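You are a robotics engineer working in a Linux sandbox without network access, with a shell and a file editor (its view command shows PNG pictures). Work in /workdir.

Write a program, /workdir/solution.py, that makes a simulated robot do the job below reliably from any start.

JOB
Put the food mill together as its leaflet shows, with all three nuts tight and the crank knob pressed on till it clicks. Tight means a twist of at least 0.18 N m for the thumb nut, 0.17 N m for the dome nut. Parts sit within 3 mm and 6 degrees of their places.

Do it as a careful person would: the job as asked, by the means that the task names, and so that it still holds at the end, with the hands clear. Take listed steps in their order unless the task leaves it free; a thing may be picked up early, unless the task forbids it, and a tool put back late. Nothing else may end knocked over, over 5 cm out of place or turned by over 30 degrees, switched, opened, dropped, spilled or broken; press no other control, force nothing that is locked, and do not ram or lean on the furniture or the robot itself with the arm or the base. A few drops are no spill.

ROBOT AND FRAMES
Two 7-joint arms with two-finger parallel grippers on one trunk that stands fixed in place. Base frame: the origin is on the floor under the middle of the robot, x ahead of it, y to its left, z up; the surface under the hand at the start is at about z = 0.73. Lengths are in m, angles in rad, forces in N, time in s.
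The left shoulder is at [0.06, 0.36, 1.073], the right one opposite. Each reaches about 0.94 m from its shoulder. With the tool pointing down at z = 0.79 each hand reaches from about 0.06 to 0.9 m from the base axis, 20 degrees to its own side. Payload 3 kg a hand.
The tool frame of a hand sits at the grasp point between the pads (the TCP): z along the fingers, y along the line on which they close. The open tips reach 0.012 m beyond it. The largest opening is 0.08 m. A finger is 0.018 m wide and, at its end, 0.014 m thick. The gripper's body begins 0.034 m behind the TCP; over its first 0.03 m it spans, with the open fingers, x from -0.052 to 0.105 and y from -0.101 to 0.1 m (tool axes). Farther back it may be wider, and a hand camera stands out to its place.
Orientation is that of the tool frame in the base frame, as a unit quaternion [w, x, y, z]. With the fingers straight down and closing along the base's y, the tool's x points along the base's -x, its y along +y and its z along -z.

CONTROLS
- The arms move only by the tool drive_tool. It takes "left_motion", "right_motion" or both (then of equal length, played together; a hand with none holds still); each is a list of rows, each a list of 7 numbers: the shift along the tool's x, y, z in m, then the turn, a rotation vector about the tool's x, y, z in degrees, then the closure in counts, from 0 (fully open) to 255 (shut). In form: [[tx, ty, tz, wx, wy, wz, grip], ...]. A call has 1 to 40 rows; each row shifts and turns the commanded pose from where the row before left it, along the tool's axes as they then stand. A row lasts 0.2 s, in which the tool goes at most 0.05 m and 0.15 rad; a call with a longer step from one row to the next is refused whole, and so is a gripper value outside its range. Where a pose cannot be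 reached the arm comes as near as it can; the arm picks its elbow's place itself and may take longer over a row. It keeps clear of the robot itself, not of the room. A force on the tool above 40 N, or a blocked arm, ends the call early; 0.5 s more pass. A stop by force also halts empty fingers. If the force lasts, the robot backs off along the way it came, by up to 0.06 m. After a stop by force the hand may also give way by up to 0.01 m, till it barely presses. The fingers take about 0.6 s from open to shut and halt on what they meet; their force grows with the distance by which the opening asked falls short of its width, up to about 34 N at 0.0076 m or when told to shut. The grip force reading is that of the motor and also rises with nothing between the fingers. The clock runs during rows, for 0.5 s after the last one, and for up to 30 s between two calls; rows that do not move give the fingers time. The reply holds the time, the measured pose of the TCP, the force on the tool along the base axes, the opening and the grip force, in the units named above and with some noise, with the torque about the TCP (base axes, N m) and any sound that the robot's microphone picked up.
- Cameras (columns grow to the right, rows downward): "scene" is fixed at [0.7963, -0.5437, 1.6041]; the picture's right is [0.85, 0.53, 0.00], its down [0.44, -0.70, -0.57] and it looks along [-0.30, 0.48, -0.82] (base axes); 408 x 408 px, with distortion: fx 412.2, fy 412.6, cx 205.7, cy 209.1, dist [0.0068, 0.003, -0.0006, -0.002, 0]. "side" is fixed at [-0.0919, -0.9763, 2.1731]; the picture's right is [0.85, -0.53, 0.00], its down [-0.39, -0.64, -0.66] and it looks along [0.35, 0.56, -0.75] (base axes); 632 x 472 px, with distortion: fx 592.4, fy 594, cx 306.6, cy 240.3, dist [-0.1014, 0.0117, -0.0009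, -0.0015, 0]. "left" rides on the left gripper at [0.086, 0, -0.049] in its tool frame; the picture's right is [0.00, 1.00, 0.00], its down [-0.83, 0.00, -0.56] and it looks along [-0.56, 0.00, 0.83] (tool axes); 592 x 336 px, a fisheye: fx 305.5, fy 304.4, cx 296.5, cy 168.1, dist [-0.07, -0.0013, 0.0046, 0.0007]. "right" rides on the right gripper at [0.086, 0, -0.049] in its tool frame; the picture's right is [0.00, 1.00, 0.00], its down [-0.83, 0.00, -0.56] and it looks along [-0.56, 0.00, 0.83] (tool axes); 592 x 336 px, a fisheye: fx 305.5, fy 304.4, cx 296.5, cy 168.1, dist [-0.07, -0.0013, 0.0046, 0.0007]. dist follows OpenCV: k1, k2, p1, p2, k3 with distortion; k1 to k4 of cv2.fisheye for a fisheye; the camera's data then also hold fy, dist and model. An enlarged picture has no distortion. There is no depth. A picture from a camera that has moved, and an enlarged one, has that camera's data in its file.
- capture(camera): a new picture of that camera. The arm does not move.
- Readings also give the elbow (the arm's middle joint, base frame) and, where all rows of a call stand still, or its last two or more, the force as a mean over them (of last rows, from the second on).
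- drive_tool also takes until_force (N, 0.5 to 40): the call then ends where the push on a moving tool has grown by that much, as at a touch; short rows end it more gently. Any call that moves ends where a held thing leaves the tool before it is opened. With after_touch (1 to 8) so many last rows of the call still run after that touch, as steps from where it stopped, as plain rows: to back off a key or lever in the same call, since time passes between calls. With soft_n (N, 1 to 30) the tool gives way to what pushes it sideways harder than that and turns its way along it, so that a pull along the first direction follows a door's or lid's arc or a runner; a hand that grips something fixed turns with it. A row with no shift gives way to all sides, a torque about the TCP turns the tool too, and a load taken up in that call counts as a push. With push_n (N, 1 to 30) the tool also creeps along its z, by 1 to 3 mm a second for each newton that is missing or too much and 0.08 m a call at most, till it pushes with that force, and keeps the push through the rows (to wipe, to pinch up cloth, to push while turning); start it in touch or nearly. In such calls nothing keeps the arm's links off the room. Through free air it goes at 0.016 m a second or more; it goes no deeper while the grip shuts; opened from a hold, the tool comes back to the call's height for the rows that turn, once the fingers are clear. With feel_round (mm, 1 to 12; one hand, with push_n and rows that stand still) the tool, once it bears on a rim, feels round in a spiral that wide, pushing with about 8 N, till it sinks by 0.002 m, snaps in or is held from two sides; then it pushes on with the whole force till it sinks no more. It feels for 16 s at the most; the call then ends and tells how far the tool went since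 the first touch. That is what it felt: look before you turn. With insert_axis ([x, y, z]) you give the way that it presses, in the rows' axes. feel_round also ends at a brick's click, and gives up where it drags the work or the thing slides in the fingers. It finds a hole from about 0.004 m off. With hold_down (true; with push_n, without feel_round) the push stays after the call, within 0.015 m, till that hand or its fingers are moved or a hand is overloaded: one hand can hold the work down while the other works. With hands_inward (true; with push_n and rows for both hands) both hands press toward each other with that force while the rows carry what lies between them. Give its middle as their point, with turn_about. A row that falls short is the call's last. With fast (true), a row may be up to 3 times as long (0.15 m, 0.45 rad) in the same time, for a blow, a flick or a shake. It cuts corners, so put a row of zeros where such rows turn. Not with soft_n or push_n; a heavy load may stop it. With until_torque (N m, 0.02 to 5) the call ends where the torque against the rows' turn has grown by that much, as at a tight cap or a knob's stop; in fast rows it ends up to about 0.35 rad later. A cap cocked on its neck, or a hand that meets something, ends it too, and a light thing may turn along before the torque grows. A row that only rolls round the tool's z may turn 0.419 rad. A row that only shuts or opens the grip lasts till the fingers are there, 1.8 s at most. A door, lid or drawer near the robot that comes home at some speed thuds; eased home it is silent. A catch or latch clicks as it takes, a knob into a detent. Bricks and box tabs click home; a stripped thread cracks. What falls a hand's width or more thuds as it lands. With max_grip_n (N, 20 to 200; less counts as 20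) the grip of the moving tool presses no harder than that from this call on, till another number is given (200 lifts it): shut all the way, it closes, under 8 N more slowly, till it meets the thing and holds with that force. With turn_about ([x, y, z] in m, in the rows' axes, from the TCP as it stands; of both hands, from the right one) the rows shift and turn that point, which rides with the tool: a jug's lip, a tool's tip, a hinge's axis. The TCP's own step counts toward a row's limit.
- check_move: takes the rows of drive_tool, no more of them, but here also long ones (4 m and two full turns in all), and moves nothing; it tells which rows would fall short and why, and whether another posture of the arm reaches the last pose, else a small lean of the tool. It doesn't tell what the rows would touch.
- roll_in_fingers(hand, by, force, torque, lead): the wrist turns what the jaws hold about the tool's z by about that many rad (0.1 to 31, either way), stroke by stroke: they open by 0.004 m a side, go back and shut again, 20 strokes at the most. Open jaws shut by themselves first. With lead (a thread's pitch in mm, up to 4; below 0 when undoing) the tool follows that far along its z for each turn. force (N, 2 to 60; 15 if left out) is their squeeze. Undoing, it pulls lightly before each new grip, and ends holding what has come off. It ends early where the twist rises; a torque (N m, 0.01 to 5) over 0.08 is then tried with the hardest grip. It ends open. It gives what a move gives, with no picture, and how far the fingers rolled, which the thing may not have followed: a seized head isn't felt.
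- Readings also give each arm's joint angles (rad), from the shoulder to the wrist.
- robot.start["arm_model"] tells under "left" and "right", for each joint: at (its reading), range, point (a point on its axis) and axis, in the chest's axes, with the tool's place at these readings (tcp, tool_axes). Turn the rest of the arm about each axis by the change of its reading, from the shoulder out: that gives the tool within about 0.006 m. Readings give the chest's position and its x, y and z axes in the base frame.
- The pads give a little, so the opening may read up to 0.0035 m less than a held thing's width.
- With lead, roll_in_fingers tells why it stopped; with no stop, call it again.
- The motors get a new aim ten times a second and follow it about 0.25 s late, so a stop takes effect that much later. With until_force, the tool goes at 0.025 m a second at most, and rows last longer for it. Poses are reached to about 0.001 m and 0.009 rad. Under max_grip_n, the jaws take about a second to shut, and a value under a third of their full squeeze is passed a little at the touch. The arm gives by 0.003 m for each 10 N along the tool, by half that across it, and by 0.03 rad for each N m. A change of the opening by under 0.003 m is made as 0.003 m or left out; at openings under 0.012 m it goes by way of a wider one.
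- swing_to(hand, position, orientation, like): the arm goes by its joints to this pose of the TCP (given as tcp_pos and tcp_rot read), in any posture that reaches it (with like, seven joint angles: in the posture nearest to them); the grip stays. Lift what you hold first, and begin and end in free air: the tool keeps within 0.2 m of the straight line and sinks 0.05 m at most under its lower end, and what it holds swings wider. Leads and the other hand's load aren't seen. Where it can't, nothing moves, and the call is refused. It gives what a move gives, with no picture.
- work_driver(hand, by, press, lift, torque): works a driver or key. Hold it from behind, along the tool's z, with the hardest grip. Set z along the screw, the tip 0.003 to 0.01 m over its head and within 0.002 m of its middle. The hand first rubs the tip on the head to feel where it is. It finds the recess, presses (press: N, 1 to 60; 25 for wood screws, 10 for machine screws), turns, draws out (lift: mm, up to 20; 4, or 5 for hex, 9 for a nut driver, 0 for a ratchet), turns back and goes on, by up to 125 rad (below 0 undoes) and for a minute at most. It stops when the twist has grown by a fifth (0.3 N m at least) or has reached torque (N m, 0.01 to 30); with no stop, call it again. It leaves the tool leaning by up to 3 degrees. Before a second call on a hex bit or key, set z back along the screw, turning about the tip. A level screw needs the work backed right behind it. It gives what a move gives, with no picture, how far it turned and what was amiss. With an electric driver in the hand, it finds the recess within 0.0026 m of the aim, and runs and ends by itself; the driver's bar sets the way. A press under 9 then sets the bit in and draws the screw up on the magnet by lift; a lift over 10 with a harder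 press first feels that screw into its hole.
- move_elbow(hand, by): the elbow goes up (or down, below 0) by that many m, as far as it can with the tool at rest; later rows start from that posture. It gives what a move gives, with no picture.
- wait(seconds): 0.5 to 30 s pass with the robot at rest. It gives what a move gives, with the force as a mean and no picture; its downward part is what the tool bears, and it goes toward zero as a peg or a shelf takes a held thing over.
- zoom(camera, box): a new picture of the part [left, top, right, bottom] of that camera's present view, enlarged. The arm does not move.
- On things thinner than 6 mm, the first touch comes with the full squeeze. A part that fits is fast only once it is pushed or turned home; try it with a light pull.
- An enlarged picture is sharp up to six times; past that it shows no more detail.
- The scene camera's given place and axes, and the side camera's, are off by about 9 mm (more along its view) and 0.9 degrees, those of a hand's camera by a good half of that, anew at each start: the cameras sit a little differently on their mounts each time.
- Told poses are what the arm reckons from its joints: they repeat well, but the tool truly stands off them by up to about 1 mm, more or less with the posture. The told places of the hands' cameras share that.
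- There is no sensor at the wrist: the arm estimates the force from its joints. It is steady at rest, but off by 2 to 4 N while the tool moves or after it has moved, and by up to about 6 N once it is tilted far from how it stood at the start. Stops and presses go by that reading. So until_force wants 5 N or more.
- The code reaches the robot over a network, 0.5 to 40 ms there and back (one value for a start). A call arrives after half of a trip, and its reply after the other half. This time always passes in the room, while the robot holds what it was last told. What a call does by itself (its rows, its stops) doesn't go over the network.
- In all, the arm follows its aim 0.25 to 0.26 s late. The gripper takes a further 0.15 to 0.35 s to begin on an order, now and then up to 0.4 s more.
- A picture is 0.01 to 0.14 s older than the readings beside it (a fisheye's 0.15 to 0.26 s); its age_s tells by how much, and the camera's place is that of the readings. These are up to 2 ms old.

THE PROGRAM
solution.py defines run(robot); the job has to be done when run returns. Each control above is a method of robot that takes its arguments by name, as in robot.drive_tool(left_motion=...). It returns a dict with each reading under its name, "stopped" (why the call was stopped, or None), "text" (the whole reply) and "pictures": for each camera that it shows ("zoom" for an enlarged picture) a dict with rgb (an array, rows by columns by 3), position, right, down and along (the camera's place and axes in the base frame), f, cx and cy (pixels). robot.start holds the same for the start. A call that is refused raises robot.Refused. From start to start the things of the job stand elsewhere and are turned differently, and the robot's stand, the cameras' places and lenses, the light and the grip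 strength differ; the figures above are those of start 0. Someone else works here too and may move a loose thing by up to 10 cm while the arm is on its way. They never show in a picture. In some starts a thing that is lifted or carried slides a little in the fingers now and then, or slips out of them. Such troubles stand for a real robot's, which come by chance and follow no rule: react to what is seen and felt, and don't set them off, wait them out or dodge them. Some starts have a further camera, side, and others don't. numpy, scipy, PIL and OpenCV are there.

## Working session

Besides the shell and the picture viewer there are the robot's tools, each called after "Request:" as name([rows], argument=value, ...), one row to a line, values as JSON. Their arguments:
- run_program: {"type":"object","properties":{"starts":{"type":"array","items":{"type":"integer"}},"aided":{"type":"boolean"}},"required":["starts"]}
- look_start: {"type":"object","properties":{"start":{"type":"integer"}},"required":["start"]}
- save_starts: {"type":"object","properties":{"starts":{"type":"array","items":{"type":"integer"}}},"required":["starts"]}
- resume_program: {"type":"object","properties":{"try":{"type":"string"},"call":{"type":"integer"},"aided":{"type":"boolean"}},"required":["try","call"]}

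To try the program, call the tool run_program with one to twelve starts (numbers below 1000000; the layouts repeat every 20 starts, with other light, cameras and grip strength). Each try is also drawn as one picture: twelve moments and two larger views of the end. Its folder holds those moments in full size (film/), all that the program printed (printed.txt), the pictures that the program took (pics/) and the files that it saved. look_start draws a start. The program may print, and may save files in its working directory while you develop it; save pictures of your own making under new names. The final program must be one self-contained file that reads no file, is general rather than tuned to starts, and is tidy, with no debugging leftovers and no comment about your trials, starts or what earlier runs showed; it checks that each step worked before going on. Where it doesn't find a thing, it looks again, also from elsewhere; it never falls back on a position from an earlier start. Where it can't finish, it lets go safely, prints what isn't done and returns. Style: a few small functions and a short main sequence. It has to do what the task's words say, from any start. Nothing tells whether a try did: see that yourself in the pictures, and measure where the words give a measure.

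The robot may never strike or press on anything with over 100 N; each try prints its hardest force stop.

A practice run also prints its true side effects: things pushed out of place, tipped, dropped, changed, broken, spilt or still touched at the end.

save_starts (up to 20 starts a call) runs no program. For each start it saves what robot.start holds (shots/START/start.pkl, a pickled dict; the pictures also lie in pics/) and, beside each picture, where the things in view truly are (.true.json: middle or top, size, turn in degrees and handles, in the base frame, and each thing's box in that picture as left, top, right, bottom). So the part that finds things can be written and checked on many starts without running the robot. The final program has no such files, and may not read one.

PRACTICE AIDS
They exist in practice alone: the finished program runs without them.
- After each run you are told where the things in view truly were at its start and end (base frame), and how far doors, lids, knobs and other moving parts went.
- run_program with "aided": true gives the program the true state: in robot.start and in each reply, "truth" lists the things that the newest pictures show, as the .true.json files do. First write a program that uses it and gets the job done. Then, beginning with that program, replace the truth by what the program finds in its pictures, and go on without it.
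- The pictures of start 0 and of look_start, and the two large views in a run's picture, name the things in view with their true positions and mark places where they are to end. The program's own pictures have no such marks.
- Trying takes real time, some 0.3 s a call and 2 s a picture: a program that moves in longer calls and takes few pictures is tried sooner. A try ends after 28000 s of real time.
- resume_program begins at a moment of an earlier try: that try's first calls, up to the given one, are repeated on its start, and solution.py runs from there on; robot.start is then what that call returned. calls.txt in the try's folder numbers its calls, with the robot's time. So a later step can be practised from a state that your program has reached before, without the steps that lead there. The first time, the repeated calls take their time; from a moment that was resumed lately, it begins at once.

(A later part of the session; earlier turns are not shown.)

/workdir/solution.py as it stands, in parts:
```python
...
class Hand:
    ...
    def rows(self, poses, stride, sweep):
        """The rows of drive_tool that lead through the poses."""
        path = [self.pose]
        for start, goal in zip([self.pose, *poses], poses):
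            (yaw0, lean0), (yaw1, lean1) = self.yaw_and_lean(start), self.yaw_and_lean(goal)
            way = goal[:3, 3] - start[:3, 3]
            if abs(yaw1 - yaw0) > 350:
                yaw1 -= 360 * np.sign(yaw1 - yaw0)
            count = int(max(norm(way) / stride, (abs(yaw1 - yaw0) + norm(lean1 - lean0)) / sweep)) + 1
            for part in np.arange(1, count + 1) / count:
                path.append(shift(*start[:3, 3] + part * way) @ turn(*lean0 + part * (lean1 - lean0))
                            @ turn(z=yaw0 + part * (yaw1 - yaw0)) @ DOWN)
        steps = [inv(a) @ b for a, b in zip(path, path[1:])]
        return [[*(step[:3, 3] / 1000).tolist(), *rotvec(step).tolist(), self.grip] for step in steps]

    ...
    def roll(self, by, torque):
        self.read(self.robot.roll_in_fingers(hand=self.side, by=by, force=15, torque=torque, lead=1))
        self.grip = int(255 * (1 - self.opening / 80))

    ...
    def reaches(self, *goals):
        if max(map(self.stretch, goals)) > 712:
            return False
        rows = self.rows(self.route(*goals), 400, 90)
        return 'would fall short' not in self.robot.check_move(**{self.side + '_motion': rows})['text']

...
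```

Request:
run_program(starts=[115,118,120,121,122,129,145,157])

```text
start 115: the program ran to its end; ended at 2473 s after 764 calls; force stops 0; side effects: none; picture: runs/069_start115/film.png
truly, at the start (base frame, m): mill hopper middle [0.57, -0.194, 0.799], turned -86.0 degrees; sieve disc middle [0.675, 0.175, 0.757], turned 90.0 degrees; paddle rotor middle [0.675, 0.025, 0.797], turned -90.0 degrees; cross bar middle [0.575, 0.1, 0.751], turned -90.0 degrees; bearing bush middle [0.51, -0.01, 0.747], turned 90.0 degrees; crank arm middle [0.401, 0.072, 0.745], turned -94.0 degrees; thumb nut middle [0.457, 0.273, 0.743], turned 147.0 degrees; thumb nut middle [0.512, 0.164, 0.747], turned -143.0 degrees; dome nut middle [0.429, -0.012, 0.748], turned 161.0 degrees; crank knob middle [0.529, 0.06, 0.753], turned 161.0 degrees; shaker beaker middle [0.63, 0.32, 0.796], turned -90.0 degrees; sealing ring middle [0.527, 0.325, 0.75], turned 90.0 degrees; mill parts board middle [0.58, 0.1, 0.744], turned -90.0 degrees; mixing wheel middle [0.442, 0.325, 0.754], turned 90.0 degrees; tea towel middle [0.538, -0.479, 0.759], its own corners [[0.688, -0.433, 0.737], [0.55, -0.457, 0.737], [0.418, -0.553, 0.748], [0.509, -0.492, 0.788]], 19% lying open; wooden tray middle [0.56, -0.455, 0.747], turned -90.0 degrees
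truly, at the end (base frame, m): mill hopper middle [0.572, -0.194, 0.799], turned -88.0 degrees; sieve disc middle [0.606, -0.192, 0.787], turned 56.0 degrees; paddle rotor middle [0.608, -0.192, 0.835], turned -89.0 degrees; cross bar middle [0.608, -0.192, 0.856], turned -88.0 degrees; bearing bush middle [0.609, -0.191, 0.861], turned 57.0 degrees; crank arm middle [0.644, -0.188, 0.882], turned 6.0 degrees; thumb nut middle [0.611, -0.293, 0.866], turned 137.0 degrees; thumb nut middle [0.604, -0.093, 0.866], turned 144.0 degrees; dome nut middle [0.61, -0.191, 0.887], turned 89.0 degrees; crank knob middle [0.679, -0.184, 0.896], turned 0.0 degrees; goat cheese round middle [0.417, 0.623, 0.748], turned 90.0 degrees; goat cheese round middle [0.417, 0.689, 0.748], turned 90.0 degrees; goat cheese round middle [0.417, 0.755, 0.748], turned 90.0 degrees; lamb patty middle [0.517, 0.657, 0.747], turned 90.0 degrees; tomato slice middle [0.417, 0.834, 0.746], turned 140.0 degrees; topping board middle [0.417, 0.815, 0.735], turned -90.0 degrees
Trouble: the crank arm has slipped out of the fingers.
The food mill is assembled.

start 118: the program ran to its end; ended at 2126 s after 649 calls; force stops 0; side effects: none; picture: runs/069_start118/film.png
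truly, at the start (base frame, m): mill hopper middle [0.471, -0.195, 0.799], turned -90.0 degrees; sieve disc middle [0.575, 0.175, 0.757], turned 90.0 degrees; paddle rotor middle [0.575, 0.025, 0.797], turned -90.0 degrees; cross bar middle [0.475, 0.1, 0.751], turned -90.0 degrees; bearing bush middle [0.456, -0.041, 0.747], turned 98.0 degrees; crank arm middle [0.437, 0.264, 0.745], turned 179.0 degrees; thumb nut middle [0.351, 0.047, 0.747], turned -152.0 degrees; thumb nut middle [0.35, 0.254, 0.742], turned -176.0 degrees; dome nut middle [0.302, 0.055, 0.738], turned -163.0 degrees; crank knob middle [0.41, 0.055, 0.761], turned 90.0 degrees; shaker beaker middle [0.53, 0.32, 0.796], turned -90.0 degrees; mill parts board middle [0.48, 0.1, 0.744], turned -90.0 degrees; sealing ring middle [0.427, 0.325, 0.75], turned 90.0 degrees; tea towel middle [0.438, -0.479, 0.759], its own corners [[0.588, -0.433, 0.737], [0.45, -0.457, 0.737], [0.318, -0.553, 0.748], [0.409, -0.492, 0.788]], 19% lying open; wooden tray middle [0.46, -0.455, 0.747], turned -90.0 degrees; mixing wheel middle [0.342, 0.325, 0.754], turned 90.0 degrees
truly, at the end (base frame, m): mill hopper middle [0.47, -0.196, 0.799], turned -90.0 degrees; sieve disc middle [0.504, -0.196, 0.787], turned 75.0 degrees; paddle rotor middle [0.505, -0.195, 0.835], turned -94.0 degrees; cross bar middle [0.505, -0.196, 0.856], turned -91.0 degrees; bearing bush middle [0.506, -0.195, 0.861], turned 125.0 degrees; crank arm middle [0.541, -0.194, 0.882], turned 2.0 degrees; thumb nut middle [0.506, -0.096, 0.866], turned 158.0 degrees; thumb nut middle [0.504, -0.296, 0.866], turned 97.0 degrees; dome nut middle [0.508, -0.195, 0.887], turned -32.0 degrees; crank knob middle [0.576, -0.193, 0.897],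 turned 61.0 degrees; goat cheese round middle [0.317, 0.623, 0.748], turned 90.0 degrees; goat cheese round middle [0.317, 0.689, 0.748], turned 90.0 degrees; lamb patty middle [0.417, 0.657, 0.747], turned 90.0 degrees; goat cheese round middle [0.317, 0.755, 0.748], turned 90.0 degrees; tea towel middle [0.438, -0.479, 0.759], its own corners [[0.588, -0.433, 0.737], [0.45, -0.457, 0.737], [0.318, -0.553, 0.748], [0.409, -0.492, 0.788]], 19% lying open; lamb patty middle [0.5, 0.657, 0.747], turned 160.0 degrees
The food mill is assembled.

start 120: the program ran to its end; ended at 2396 s after 729 calls; force stops 0; side effects: none; picture: runs/069_start120/film.png
truly, at the start (base frame, m): mill hopper middle [0.581, -0.252, 0.799], turned -91.0 degrees; sieve disc middle [0.675, 0.125, 0.757], turned 90.0 degrees; paddle rotor middle [0.675, -0.025, 0.797], turned -90.0 degrees; cross bar middle [0.575, 0.05, 0.751], turned -90.0 degrees; bearing bush middle [0.51, -0.06, 0.747], turned 90.0 degrees; crank arm middle [0.51, 0.121, 0.763], turned -90.0 degrees; thumb nut middle [0.405, 0.186, 0.74], turned 80.0 degrees; thumb nut middle [0.399, 0.082, 0.737], turned -122.0 degrees; dome nut middle [0.464, 0.161, 0.748], turned -122.0 degrees; crank knob middle [0.531, 0.001, 0.753], turned -87.0 degrees; shaker beaker middle [0.63, 0.27, 0.796], turned -90.0 degrees; tea towel middle [0.538, -0.529, 0.759], its own corners [[0.688, -0.483, 0.737], [0.55, -0.507, 0.737], [0.418, -0.603, 0.748], [0.509, -0.542, 0.788]], 19% lying open; wooden tray middle [0.56, -0.505, 0.747], turned -90.0 degrees; sealing ring middle [0.527, 0.275, 0.75], turned 90.0 degrees; shaker lid middle [0.527, 0.368, 0.766], turned 90.0 degrees; mixing wheel middle [0.442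, 0.275, 0.754], turned 90.0 degrees
truly, at the end (base frame, m): mill hopper middle [0.582, -0.253, 0.799], turned -92.0 degrees; sieve disc middle [0.619, -0.255, 0.787], turned 71.0 degrees; paddle rotor middle [0.618, -0.255, 0.835], turned -97.0 degrees; cross bar middle [0.618, -0.254, 0.856], turned -92.0 degrees; bearing bush middle [0.617, -0.255, 0.86], turned 39.0 degrees; crank arm middle [0.583, -0.254, 0.882], turned 179.0 degrees; thumb nut middle [0.614, -0.354, 0.866], turned 60.0 degrees; thumb nut middle [0.621, -0.154, 0.866], turned 69.0 degrees; dome nut middle [0.616, -0.255, 0.887], turned 99.0 degrees; crank knob middle [0.548, -0.254, 0.897], turned -178.0 degrees; goat cheese round middle [0.417, 0.639, 0.748], turned 90.0 degrees; goat cheese round middle [0.417, 0.573, 0.748], turned 90.0 degrees; goat cheese round middle [0.417, 0.705, 0.748], turned 90.0 degrees; lamb patty middle [0.517, 0.607, 0.747], turned 90.0 degrees; tomato slice middle [0.417, 0.784, 0.746], turned 140.0 degrees; topping board middle [0.417, 0.765, 0.735], turned -90.0 degrees
Trouble: the fingers met something on the way to the thumb nut.
Trouble: the dome nut has slipped out of the fingers.
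Trouble: the fingers met something on the way to the dome nut.
The food mill is assembled.

start 121: the program ran to its end; ended at 2048 s after 592 calls; force stops 0; side effects: none; picture: runs/069_start121/film.png
truly, at the start (base frame, m): mill hopper middle [0.499, -0.14, 0.799], turned -90.0 degrees; sieve disc middle [0.575, 0.225, 0.757], turned 90.0 degrees; paddle rotor middle [0.575, 0.075, 0.797], turned -90.0 degrees; cross bar middle [0.475, 0.15, 0.751], turned -90.0 degrees; bearing bush middle [0.43, -0.03, 0.737], turned -73.0 degrees; crank arm middle [0.422, 0.252, 0.763], turned 73.0 degrees; thumb nut middle [0.324, 0.304, 0.74], turned 180.0 degrees; thumb nut middle [0.291, 0.155, 0.737], turned 10.0 degrees; dome nut middle [0.362, 0.123, 0.748], turned 157.0 degrees; crank knob middle [0.41, 0.105, 0.761], turned 90.0 degrees; shaker beaker middle [0.53, 0.37, 0.796], turned -90.0 degrees; sealing ring middle [0.427, 0.375, 0.75], turned 90.0 degrees; mill parts board middle [0.48, 0.15, 0.744], turned -90.0 degrees; mixing wheel middle [0.342, 0.375, 0.754], turned 90.0 degrees; food mill leaflet middle [0.835, -0.213, 0.863], turned -103.0 degrees; shaker lid middle [0.427, 0.468, 0.766], turned 90.0 degrees
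truly, at the end (base frame, m): mill hopper middle [0.499, -0.141, 0.799], turned -90.0 degrees; sieve disc middle [0.533, -0.141, 0.787], turned 63.0 degrees; paddle rotor middle [0.535, -0.141, 0.835], turned -95.0 degrees; cross bar middle [0.535, -0.142, 0.856], turned -90.0 degrees; bearing bush middle [0.536, -0.141, 0.861], turned -111.0 degrees; crank arm middle [0.571, -0.14, 0.882], turned 1.0 degrees; thumb nut middle [0.534, -0.041, 0.866], turned 108.0 degrees; thumb nut middle [0.534, -0.241, 0.866], turned 18.0 degrees; dome nut middle [0.537, -0.141, 0.887], turned 71.0 degrees; crank knob middle [0.606, -0.139, 0.896], turned 64.0 degrees; goat cheese round middle [0.317, 0.673, 0.748], turned 90.0 degrees; goat cheese round middle [0.317, 0.739, 0.748], turned 90.0 degrees; lamb patty middle [0.417, 0.707, 0.747], turned 90.0 degrees; shaker lid middle [0.427, 0.468, 0.766], turned 90.0 degrees; spout cap middle [0.342, 0.46, 0.748], turned 90.0 degrees; goat cheese round middle [0.317, 0.805, 0.748], turned 90.0 degrees
The food mill is assembled.

start 122: the program ran to its end; ended at 1996 s after 545 calls; force stops 0; side effects: none; picture: runs/069_start122/film.png
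truly, at the start (base frame, m): mill hopper middle [0.561, -0.188, 0.799], turned -89.0 degrees; sieve disc middle [0.675, 0.175, 0.757], turned 90.0 degrees; paddle rotor middle [0.675, 0.025, 0.797], turned -90.0 degrees; cross bar middle [0.575, 0.1, 0.751], turned -90.0 degrees; bearing bush middle [0.517, -0.025, 0.747], turned -149.0 degrees; crank arm middle [0.507, 0.194, 0.763], turned -70.0 degrees; thumb nut middle [0.405, 0.22, 0.74], turned -83.0 degrees; thumb nut middle [0.426, 0.112, 0.747], turned -105.0 degrees; dome nut middle [0.434, 0.012, 0.748], turned 4.0 degrees; crank knob middle [0.51, 0.055, 0.761], turned 90.0 degrees; shaker beaker middle [0.63, 0.32, 0.796], turned -90.0 degrees; tea towel middle [0.538, -0.479, 0.759], its own corners [[0.688, -0.433, 0.737], [0.55, -0.457, 0.737], [0.418, -0.553, 0.748], [0.509, -0.492, 0.788]], 19% lying open; wooden tray middle [0.56, -0.455, 0.747], turned -90.0 degrees; sealing ring middle [0.527, 0.325, 0.75], turned 90.0 degrees; mixing wheel middle [0.442, 0.325, 0.754], turned 90.0 degrees; shaker lid middle [0.527, 0.418, 0.766], turned 90.0 degrees
truly, at the end (base frame, m): mill hopper middle [0.563, -0.189, 0.799], turned -90.0 degrees; sieve disc middle [0.597, -0.189, 0.787], turned 51.0 degrees; paddle rotor middle [0.599, -0.188, 0.835], turned -87.0 degrees; cross bar middle [0.599, -0.189, 0.856], turned -90.0 degrees; bearing bush middle [0.6, -0.188, 0.861], turned 162.0 degrees; crank arm middle [0.635, -0.183, 0.882], turned 8.0 degrees; thumb nut middle [0.598, -0.289, 0.866], turned -100.0 degrees; thumb nut middle [0.599, -0.089, 0.866], turned -176.0 degrees; dome nut middle [0.602, -0.188, 0.887], turned -73.0 degrees; crank knob middle [0.669, -0.178, 0.896], turned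 57.0 degrees; goat cheese round middle [0.417, 0.623, 0.748], turned 90.0 degrees; goat cheese round middle [0.417, 0.689, 0.748], turned 90.0 degrees; goat cheese round middle [0.417, 0.755, 0.748], turned 90.0 degrees; lamb patty middle [0.517, 0.657, 0.747], turned 90.0 degrees; spout cap middle [0.442, 0.41, 0.748], turned 90.0 degrees; tomato slice middle [0.417, 0.834, 0.746], turned 140.0 degrees
The food mill is assembled.

start 129: the program ran to its end; ended at 2200 s after 688 calls; force stops 0; side effects: none; picture: runs/069_start129/film.png
truly, at the start (base frame, m): mill hopper middle [0.609, -0.174, 0.799], turned -83.0 degrees; sieve disc middle [0.719, 0.201, 0.757], turned 91.0 degrees; paddle rotor middle [0.722, 0.051, 0.797], turned -89.0 degrees; cross bar middle [0.621, 0.124, 0.751], turned -89.0 degrees; bearing bush middle [0.558, 0.012, 0.747], turned 91.0 degrees; crank arm middle [0.579, 0.293, 0.745], turned 7.0 degrees; thumb nut middle [0.508, 0.038, 0.747], turned 30.0 degrees; thumb nut middle [0.453, 0.051, 0.74], turned 21.0 degrees; dome nut middle [0.549, 0.12, 0.748], turned -170.0 degrees; crank knob middle [0.558, 0.068, 0.753], turned 42.0 degrees; shaker beaker middle [0.68, 0.32, 0.796], turned -90.0 degrees; sealing ring middle [0.568, 0.348, 0.75], turned 91.0 degrees; mixing wheel middle [0.483, 0.346, 0.754], turned 91.0 degrees; tea towel middle [0.588, -0.479, 0.759], its own corners [[0.738, -0.433, 0.737], [0.6, -0.457, 0.737], [0.468, -0.553, 0.748], [0.559, -0.492, 0.788]], 19% lying open; shaker lid middle [0.566, 0.441, 0.766], turned 91.0 degrees; wooden tray middle [0.61, -0.455, 0.747], turned -90.0 degrees
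truly, at the end (base frame, m): mill hopper middle [0.611, -0.174, 0.799], turned -83.0 degrees; sieve disc middle [0.645, -0.169, 0.787], turned 96.0 degrees; paddle rotor middle [0.647, -0.169, 0.835], turned -86.0 degrees; cross bar middle [0.647, -0.17, 0.856], turned -83.0 degrees; bearing bush middle [0.648, -0.17, 0.861], turned -11.0 degrees; crank arm middle [0.683, -0.164, 0.882], turned 9.0 degrees; thumb nut middle [0.635, -0.07, 0.866], turned -4.0 degrees; thumb nut middle [0.658, -0.269, 0.866], turned -18.0 degrees; dome nut middle [0.65, -0.169, 0.887], turned 90.0 degrees; crank knob middle [0.717, -0.158, 0.896], turned 74.0 degrees; goat cheese round middle [0.467, 0.623, 0.748], turned 90.0 degrees; goat cheese round middle [0.467, 0.689, 0.748], turned 90.0 degrees; goat cheese round middle [0.467, 0.755, 0.748], turned 90.0 degrees; spout cap middle [0.482, 0.431, 0.748], turned 91.0 degrees; lamb patty middle [0.567, 0.657, 0.747], turned 90.0 degrees; tomato slice middle [0.467, 0.834, 0.746], turned 140.0 degrees
Trouble: the sieve disc has slipped out of the fingers.
Trouble: the fingers met something on the way to the bearing bush.
The food mill is assembled.

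start 145: the program ran to its end; ended at 1861 s after 546 calls; force stops 0; side effects: none; picture: runs/069_start145/film.png
truly, at the start (base frame, m): mill hopper middle [0.666, -0.131, 0.799], turned -89.0 degrees; sieve disc middle [0.725, 0.225, 0.757], turned 90.0 degrees; paddle rotor middle [0.725, 0.075, 0.797], turned -90.0 degrees; cross bar middle [0.625, 0.15, 0.751], turned -90.0 degrees; bearing bush middle [0.56, 0.04, 0.747], turned 90.0 degrees; crank arm middle [0.56, 0.221, 0.763], turned -90.0 degrees; thumb nut middle [0.492, 0.294, 0.747], turned 99.0 degrees; thumb nut middle [0.503, 0.031, 0.747], turned 2.0 degrees; dome nut middle [0.446, 0.21, 0.738], turned -105.0 degrees; crank knob middle [0.56, 0.105, 0.761], turned 90.0 degrees; shaker beaker middle [0.68, 0.37, 0.796], turned -90.0 degrees; sealing ring middle [0.577, 0.375, 0.75], turned 90.0 degrees; shaker lid middle [0.577, 0.468, 0.766], turned 90.0 degrees; mixing wheel middle [0.492, 0.375, 0.754], turned 90.0 degrees; drying board middle [0.537, 0.42, 0.739], turned -90.0 degrees; mill parts board middle [0.63, 0.15, 0.744], turned -90.0 degrees
truly, at the end (base frame, m): mill hopper middle [0.665, -0.131, 0.799], turned -88.0 degrees; sieve disc middle [0.699, -0.13, 0.787], turned 66.0 degrees; paddle rotor middle [0.701, -0.129, 0.835], turned -89.0 degrees; cross bar middle [0.701, -0.13, 0.856], turned -88.0 degrees; bearing bush middle [0.702, -0.129, 0.861], turned -17.0 degrees; crank arm middle [0.738, -0.125, 0.881], turned 7.0 degrees; thumb nut middle [0.703, -0.23, 0.866], turned 36.0 degrees; thumb nut middle [0.698, -0.03, 0.866], turned -22.0 degrees; dome nut middle [0.705, -0.129, 0.887], turned -162.0 degrees; crank knob middle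 [0.773, -0.121, 0.895], turned 66.0 degrees; goat cheese round middle [0.467, 0.673, 0.748], turned 90.0 degrees; goat cheese round middle [0.467, 0.739, 0.748], turned 90.0 degrees; spout cap middle [0.492, 0.46, 0.748], turned 90.0 degrees; goat cheese round middle [0.467, 0.805, 0.748], turned 90.0 degrees; lamb patty middle [0.567, 0.707, 0.747], turned 90.0 degrees; shaker lid middle [0.577, 0.468, 0.766], turned 90.0 degrees
The food mill is assembled.

start 157: the program ran to its end; ended at 2408 s after 721 calls; force stops 0; side effects: none; picture: runs/069_start157/film.png
truly, at the start (base frame, m): mill hopper middle [0.444, -0.246, 0.799], turned 95.0 degrees; sieve disc middle [0.525, 0.125, 0.757], turned 90.0 degrees; paddle rotor middle [0.525, -0.025, 0.797], turned -90.0 degrees; cross bar middle [0.425, 0.05, 0.751], turned -90.0 degrees; bearing bush middle [0.358, -0.093, 0.747], turned -10.0 degrees; crank arm middle [0.314, 0.193, 0.755], turned 6.0 degrees; thumb nut middle [0.307, -0.051, 0.747], turned -166.0 degrees; thumb nut middle [0.455, 0.211, 0.737], turned 89.0 degrees; dome nut middle [0.255, 0.116, 0.744], turned -95.0 degrees; crank knob middle [0.362, -0.025, 0.753], turned -1.0 degrees; gravy shaker leaflet middle [0.794, 0.27, 0.863], turned -90.0 degrees; tea towel middle [0.388, -0.529, 0.759], its own corners [[0.537, -0.484, 0.737], [0.4, -0.507, 0.737], [0.268, -0.603, 0.748], [0.359, -0.542, 0.788]], 19% lying open; wooden tray middle [0.41, -0.505, 0.747], turned -90.0 degrees; shaker beaker middle [0.48, 0.27, 0.796], turned -90.0 degrees
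truly, at the end (base frame, m): mill hopper middle [0.439, -0.245, 0.799], turned 93.0 degrees; sieve disc middle [0.405, -0.246, 0.787], turned 69.0 degrees; paddle rotor middle [0.404, -0.246, 0.835], turned -91.0 degrees; cross bar middle [0.404, -0.247, 0.856], turned -87.0 degrees; bearing bush middle [0.403, -0.247, 0.861], turned 101.0 degrees; crank arm middle [0.368, -0.25, 0.882], turned -175.0 degrees; thumb nut middle [0.408, -0.347, 0.866], turned 160.0 degrees; thumb nut middle [0.398, -0.147, 0.866], turned 56.0 degrees; dome nut middle [0.402, -0.247, 0.887], turned -104.0 degrees; crank knob middle [0.334, -0.253, 0.897], turned -96.0 degrees; lamb patty middle [0.367, 0.607, 0.747], turned 90.0 degrees; goat cheese round middle [0.267, 0.639, 0.748], turned 90.0 degrees; tea towel middle [0.388, -0.529, 0.759], its own corners [[0.537, -0.484, 0.737], [0.4, -0.507, 0.737], [0.268, -0.603, 0.748], [0.359, -0.542, 0.788]], 19% lying open; goat cheese round middle [0.267, 0.573, 0.748], turned 90.0 degrees; goat cheese round middle [0.267, 0.705, 0.748], turned 90.0 degrees; mushroom cap middle [0.37, 0.711, 0.745], turned -170.0 degrees
Trouble: the dome nut is not yet home.
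The food mill is assembled.
```

View /workdir/runs/069_start157/film.png

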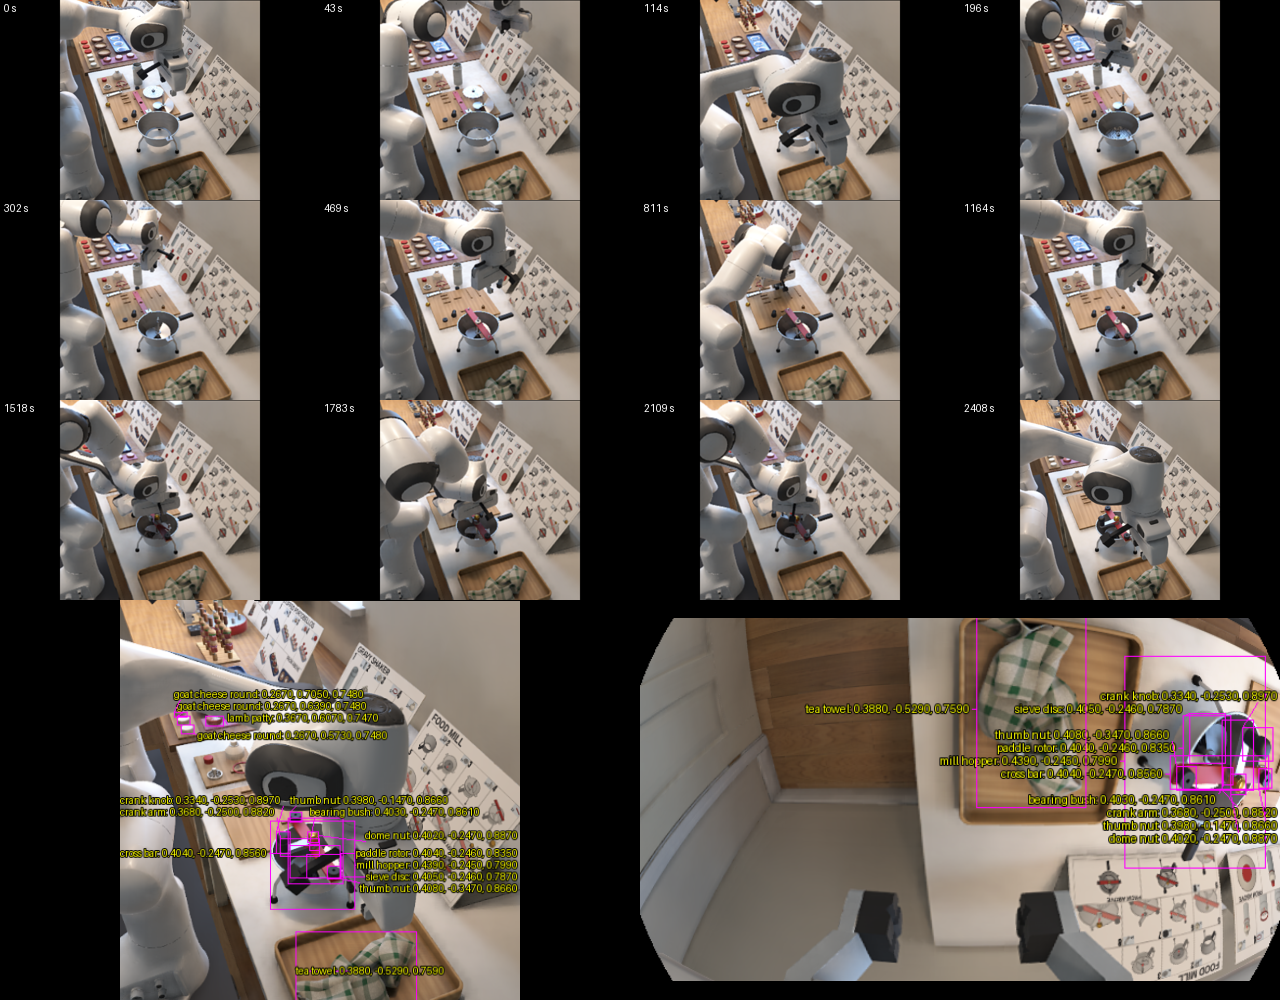

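View /workdir/runs/069_start120/film.png

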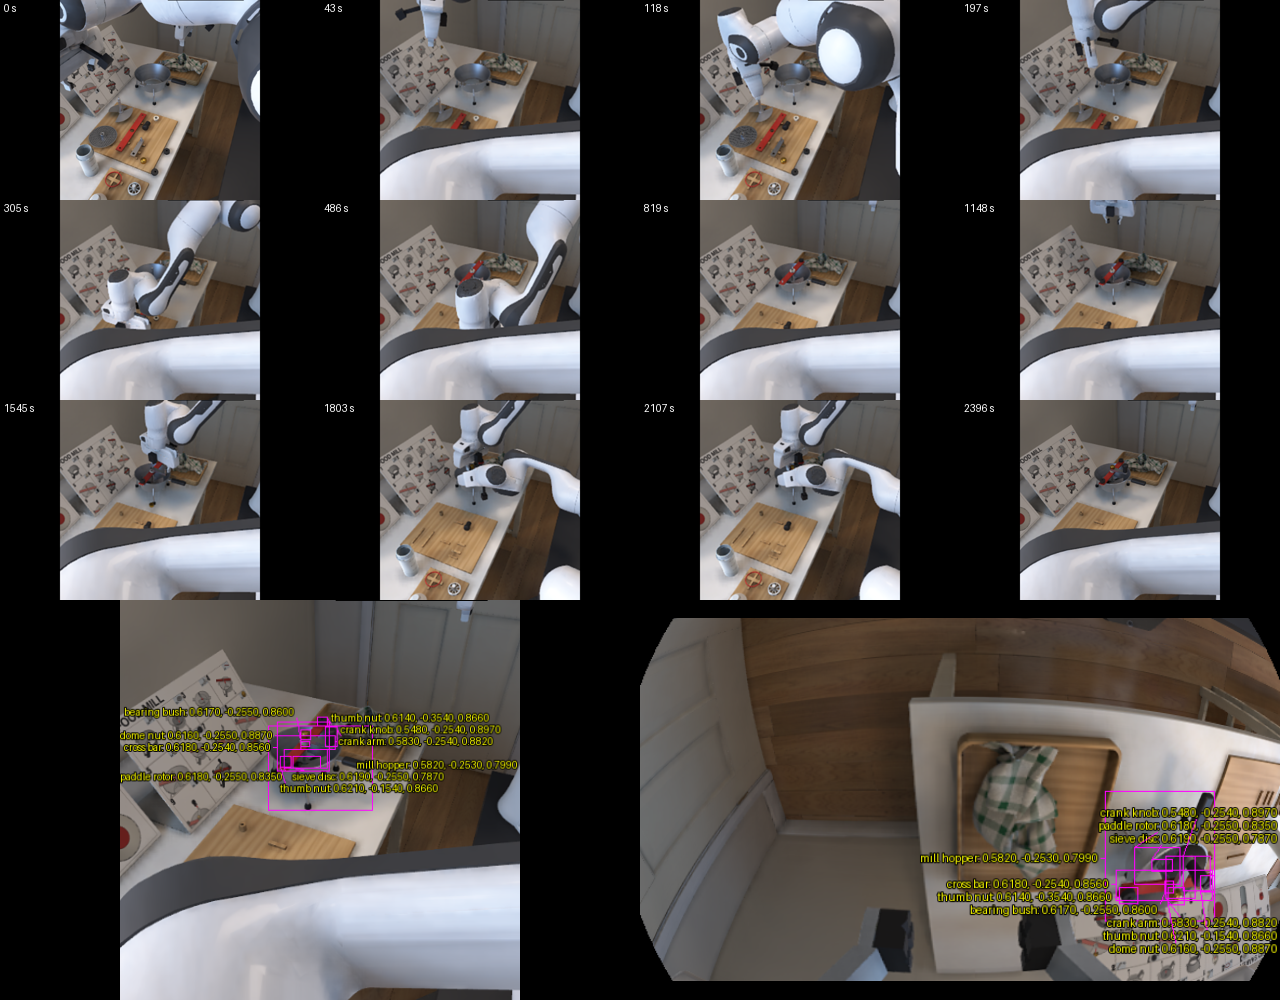

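```bash
cd /workdir && awk '{k=$4; if(k!=p){if(p!="")printf "%s×%d@%s ",p,n,t; n=0; t=$1"/"int($2)}; n++; p=k} END{print p,n}' runs/069_start157/calls.txt | sed 's/drive_tool/d/g; s/roll_in_fingers/R/g; s/check_move/c/g; s/zoom/z/g' | tr ' ' '\n' | awk -F'[@/]' '$2>440' | grep -v '^d×1@' | tr '\n' ' ' | cut -c1-2500; md5sum solution.py
```

```text
swing_to×1@442/1428 c×1@444/1431 z×2@446/1435 c×1@448/1436 z×2@450/1440 swing_to×1@453/1449 c×1@454/1449 z×2@456/1452 c×1@458/1453 z×2@460/1457 d×8@462/1472 move_elbow×1@470/1498 d×41@471/1499 R×1@512/1589 R×1@514/1598 R×1@516/1607 R×1@518/1617 R×1@520/1634 R×1@522/1644 R×1@524/1653 R×1@526/1663 R×1@528/1681 R×1@530/1690 R×1@532/1700 R×1@534/1710 R×1@536/1719 R×1@538/1736 R×1@540/1746 R×1@542/1756 R×1@544/1765 R×1@546/1783 R×1@548/1792 R×1@550/1802 R×1@552/1811 R×1@554/1830 R×1@556/1838 R×1@558/1848 R×1@560/1858 R×1@562/1867 R×1@564/1885 R×1@566/1894 R×1@568/1904 R×1@570/1913 R×1@572/1922 R×1@574/1939 R×1@576/1949 R×1@578/1958 R×1@580/1968 R×1@582/1986 R×1@584/1995 R×1@586/2005 R×1@588/2014 R×1@590/2024 R×1@592/2041 R×1@594/2050 R×1@596/2059 R×1@598/2068 R×1@600/2079 R×1@602/2108 R×1@604/2124 R×1@606/2133 R×1@608/2151 d×12@609/2153 swing_to×1@621/2183 d×5@622/2185 c×1@627/2192 z×2@629/2196 c×1@631/2196 z×2@633/2200 c×1@635/2213 z×2@637/2218 c×1@639/2218 z×2@641/2222 c×1@643/2225 z×2@645/2228 c×1@647/2229 z×2@649/2233 c×1@651/2250 z×1@653/2254 swing_to×1@655/2262 c×1@656/2262 z×1@658/2267 swing_to×1@660/2281 c×2@661/2281 d×2@663/2285 z×1@665/2291 d×4@666/2293 z×1@670/2300 c×1@672/2305 d×6@673/2312 swing_to×1@679/2332 c×1@680/2332 z×1@682/2337 c×1@683/2337 z×1@685/2342 c×2@686/2354 d×2@688/2354 z×1@690/2359 d×4@691/2361 z×1@695/2368 d×2@696/2369 z×1@698/2373 z×1@700/2374 d×11@701/2376 c×1@712/2393 z×2@714/2395 c×1@716/2396 z×2@718/2400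 
29aebb8163b3406c74f7f17b20357065  solution.py
```

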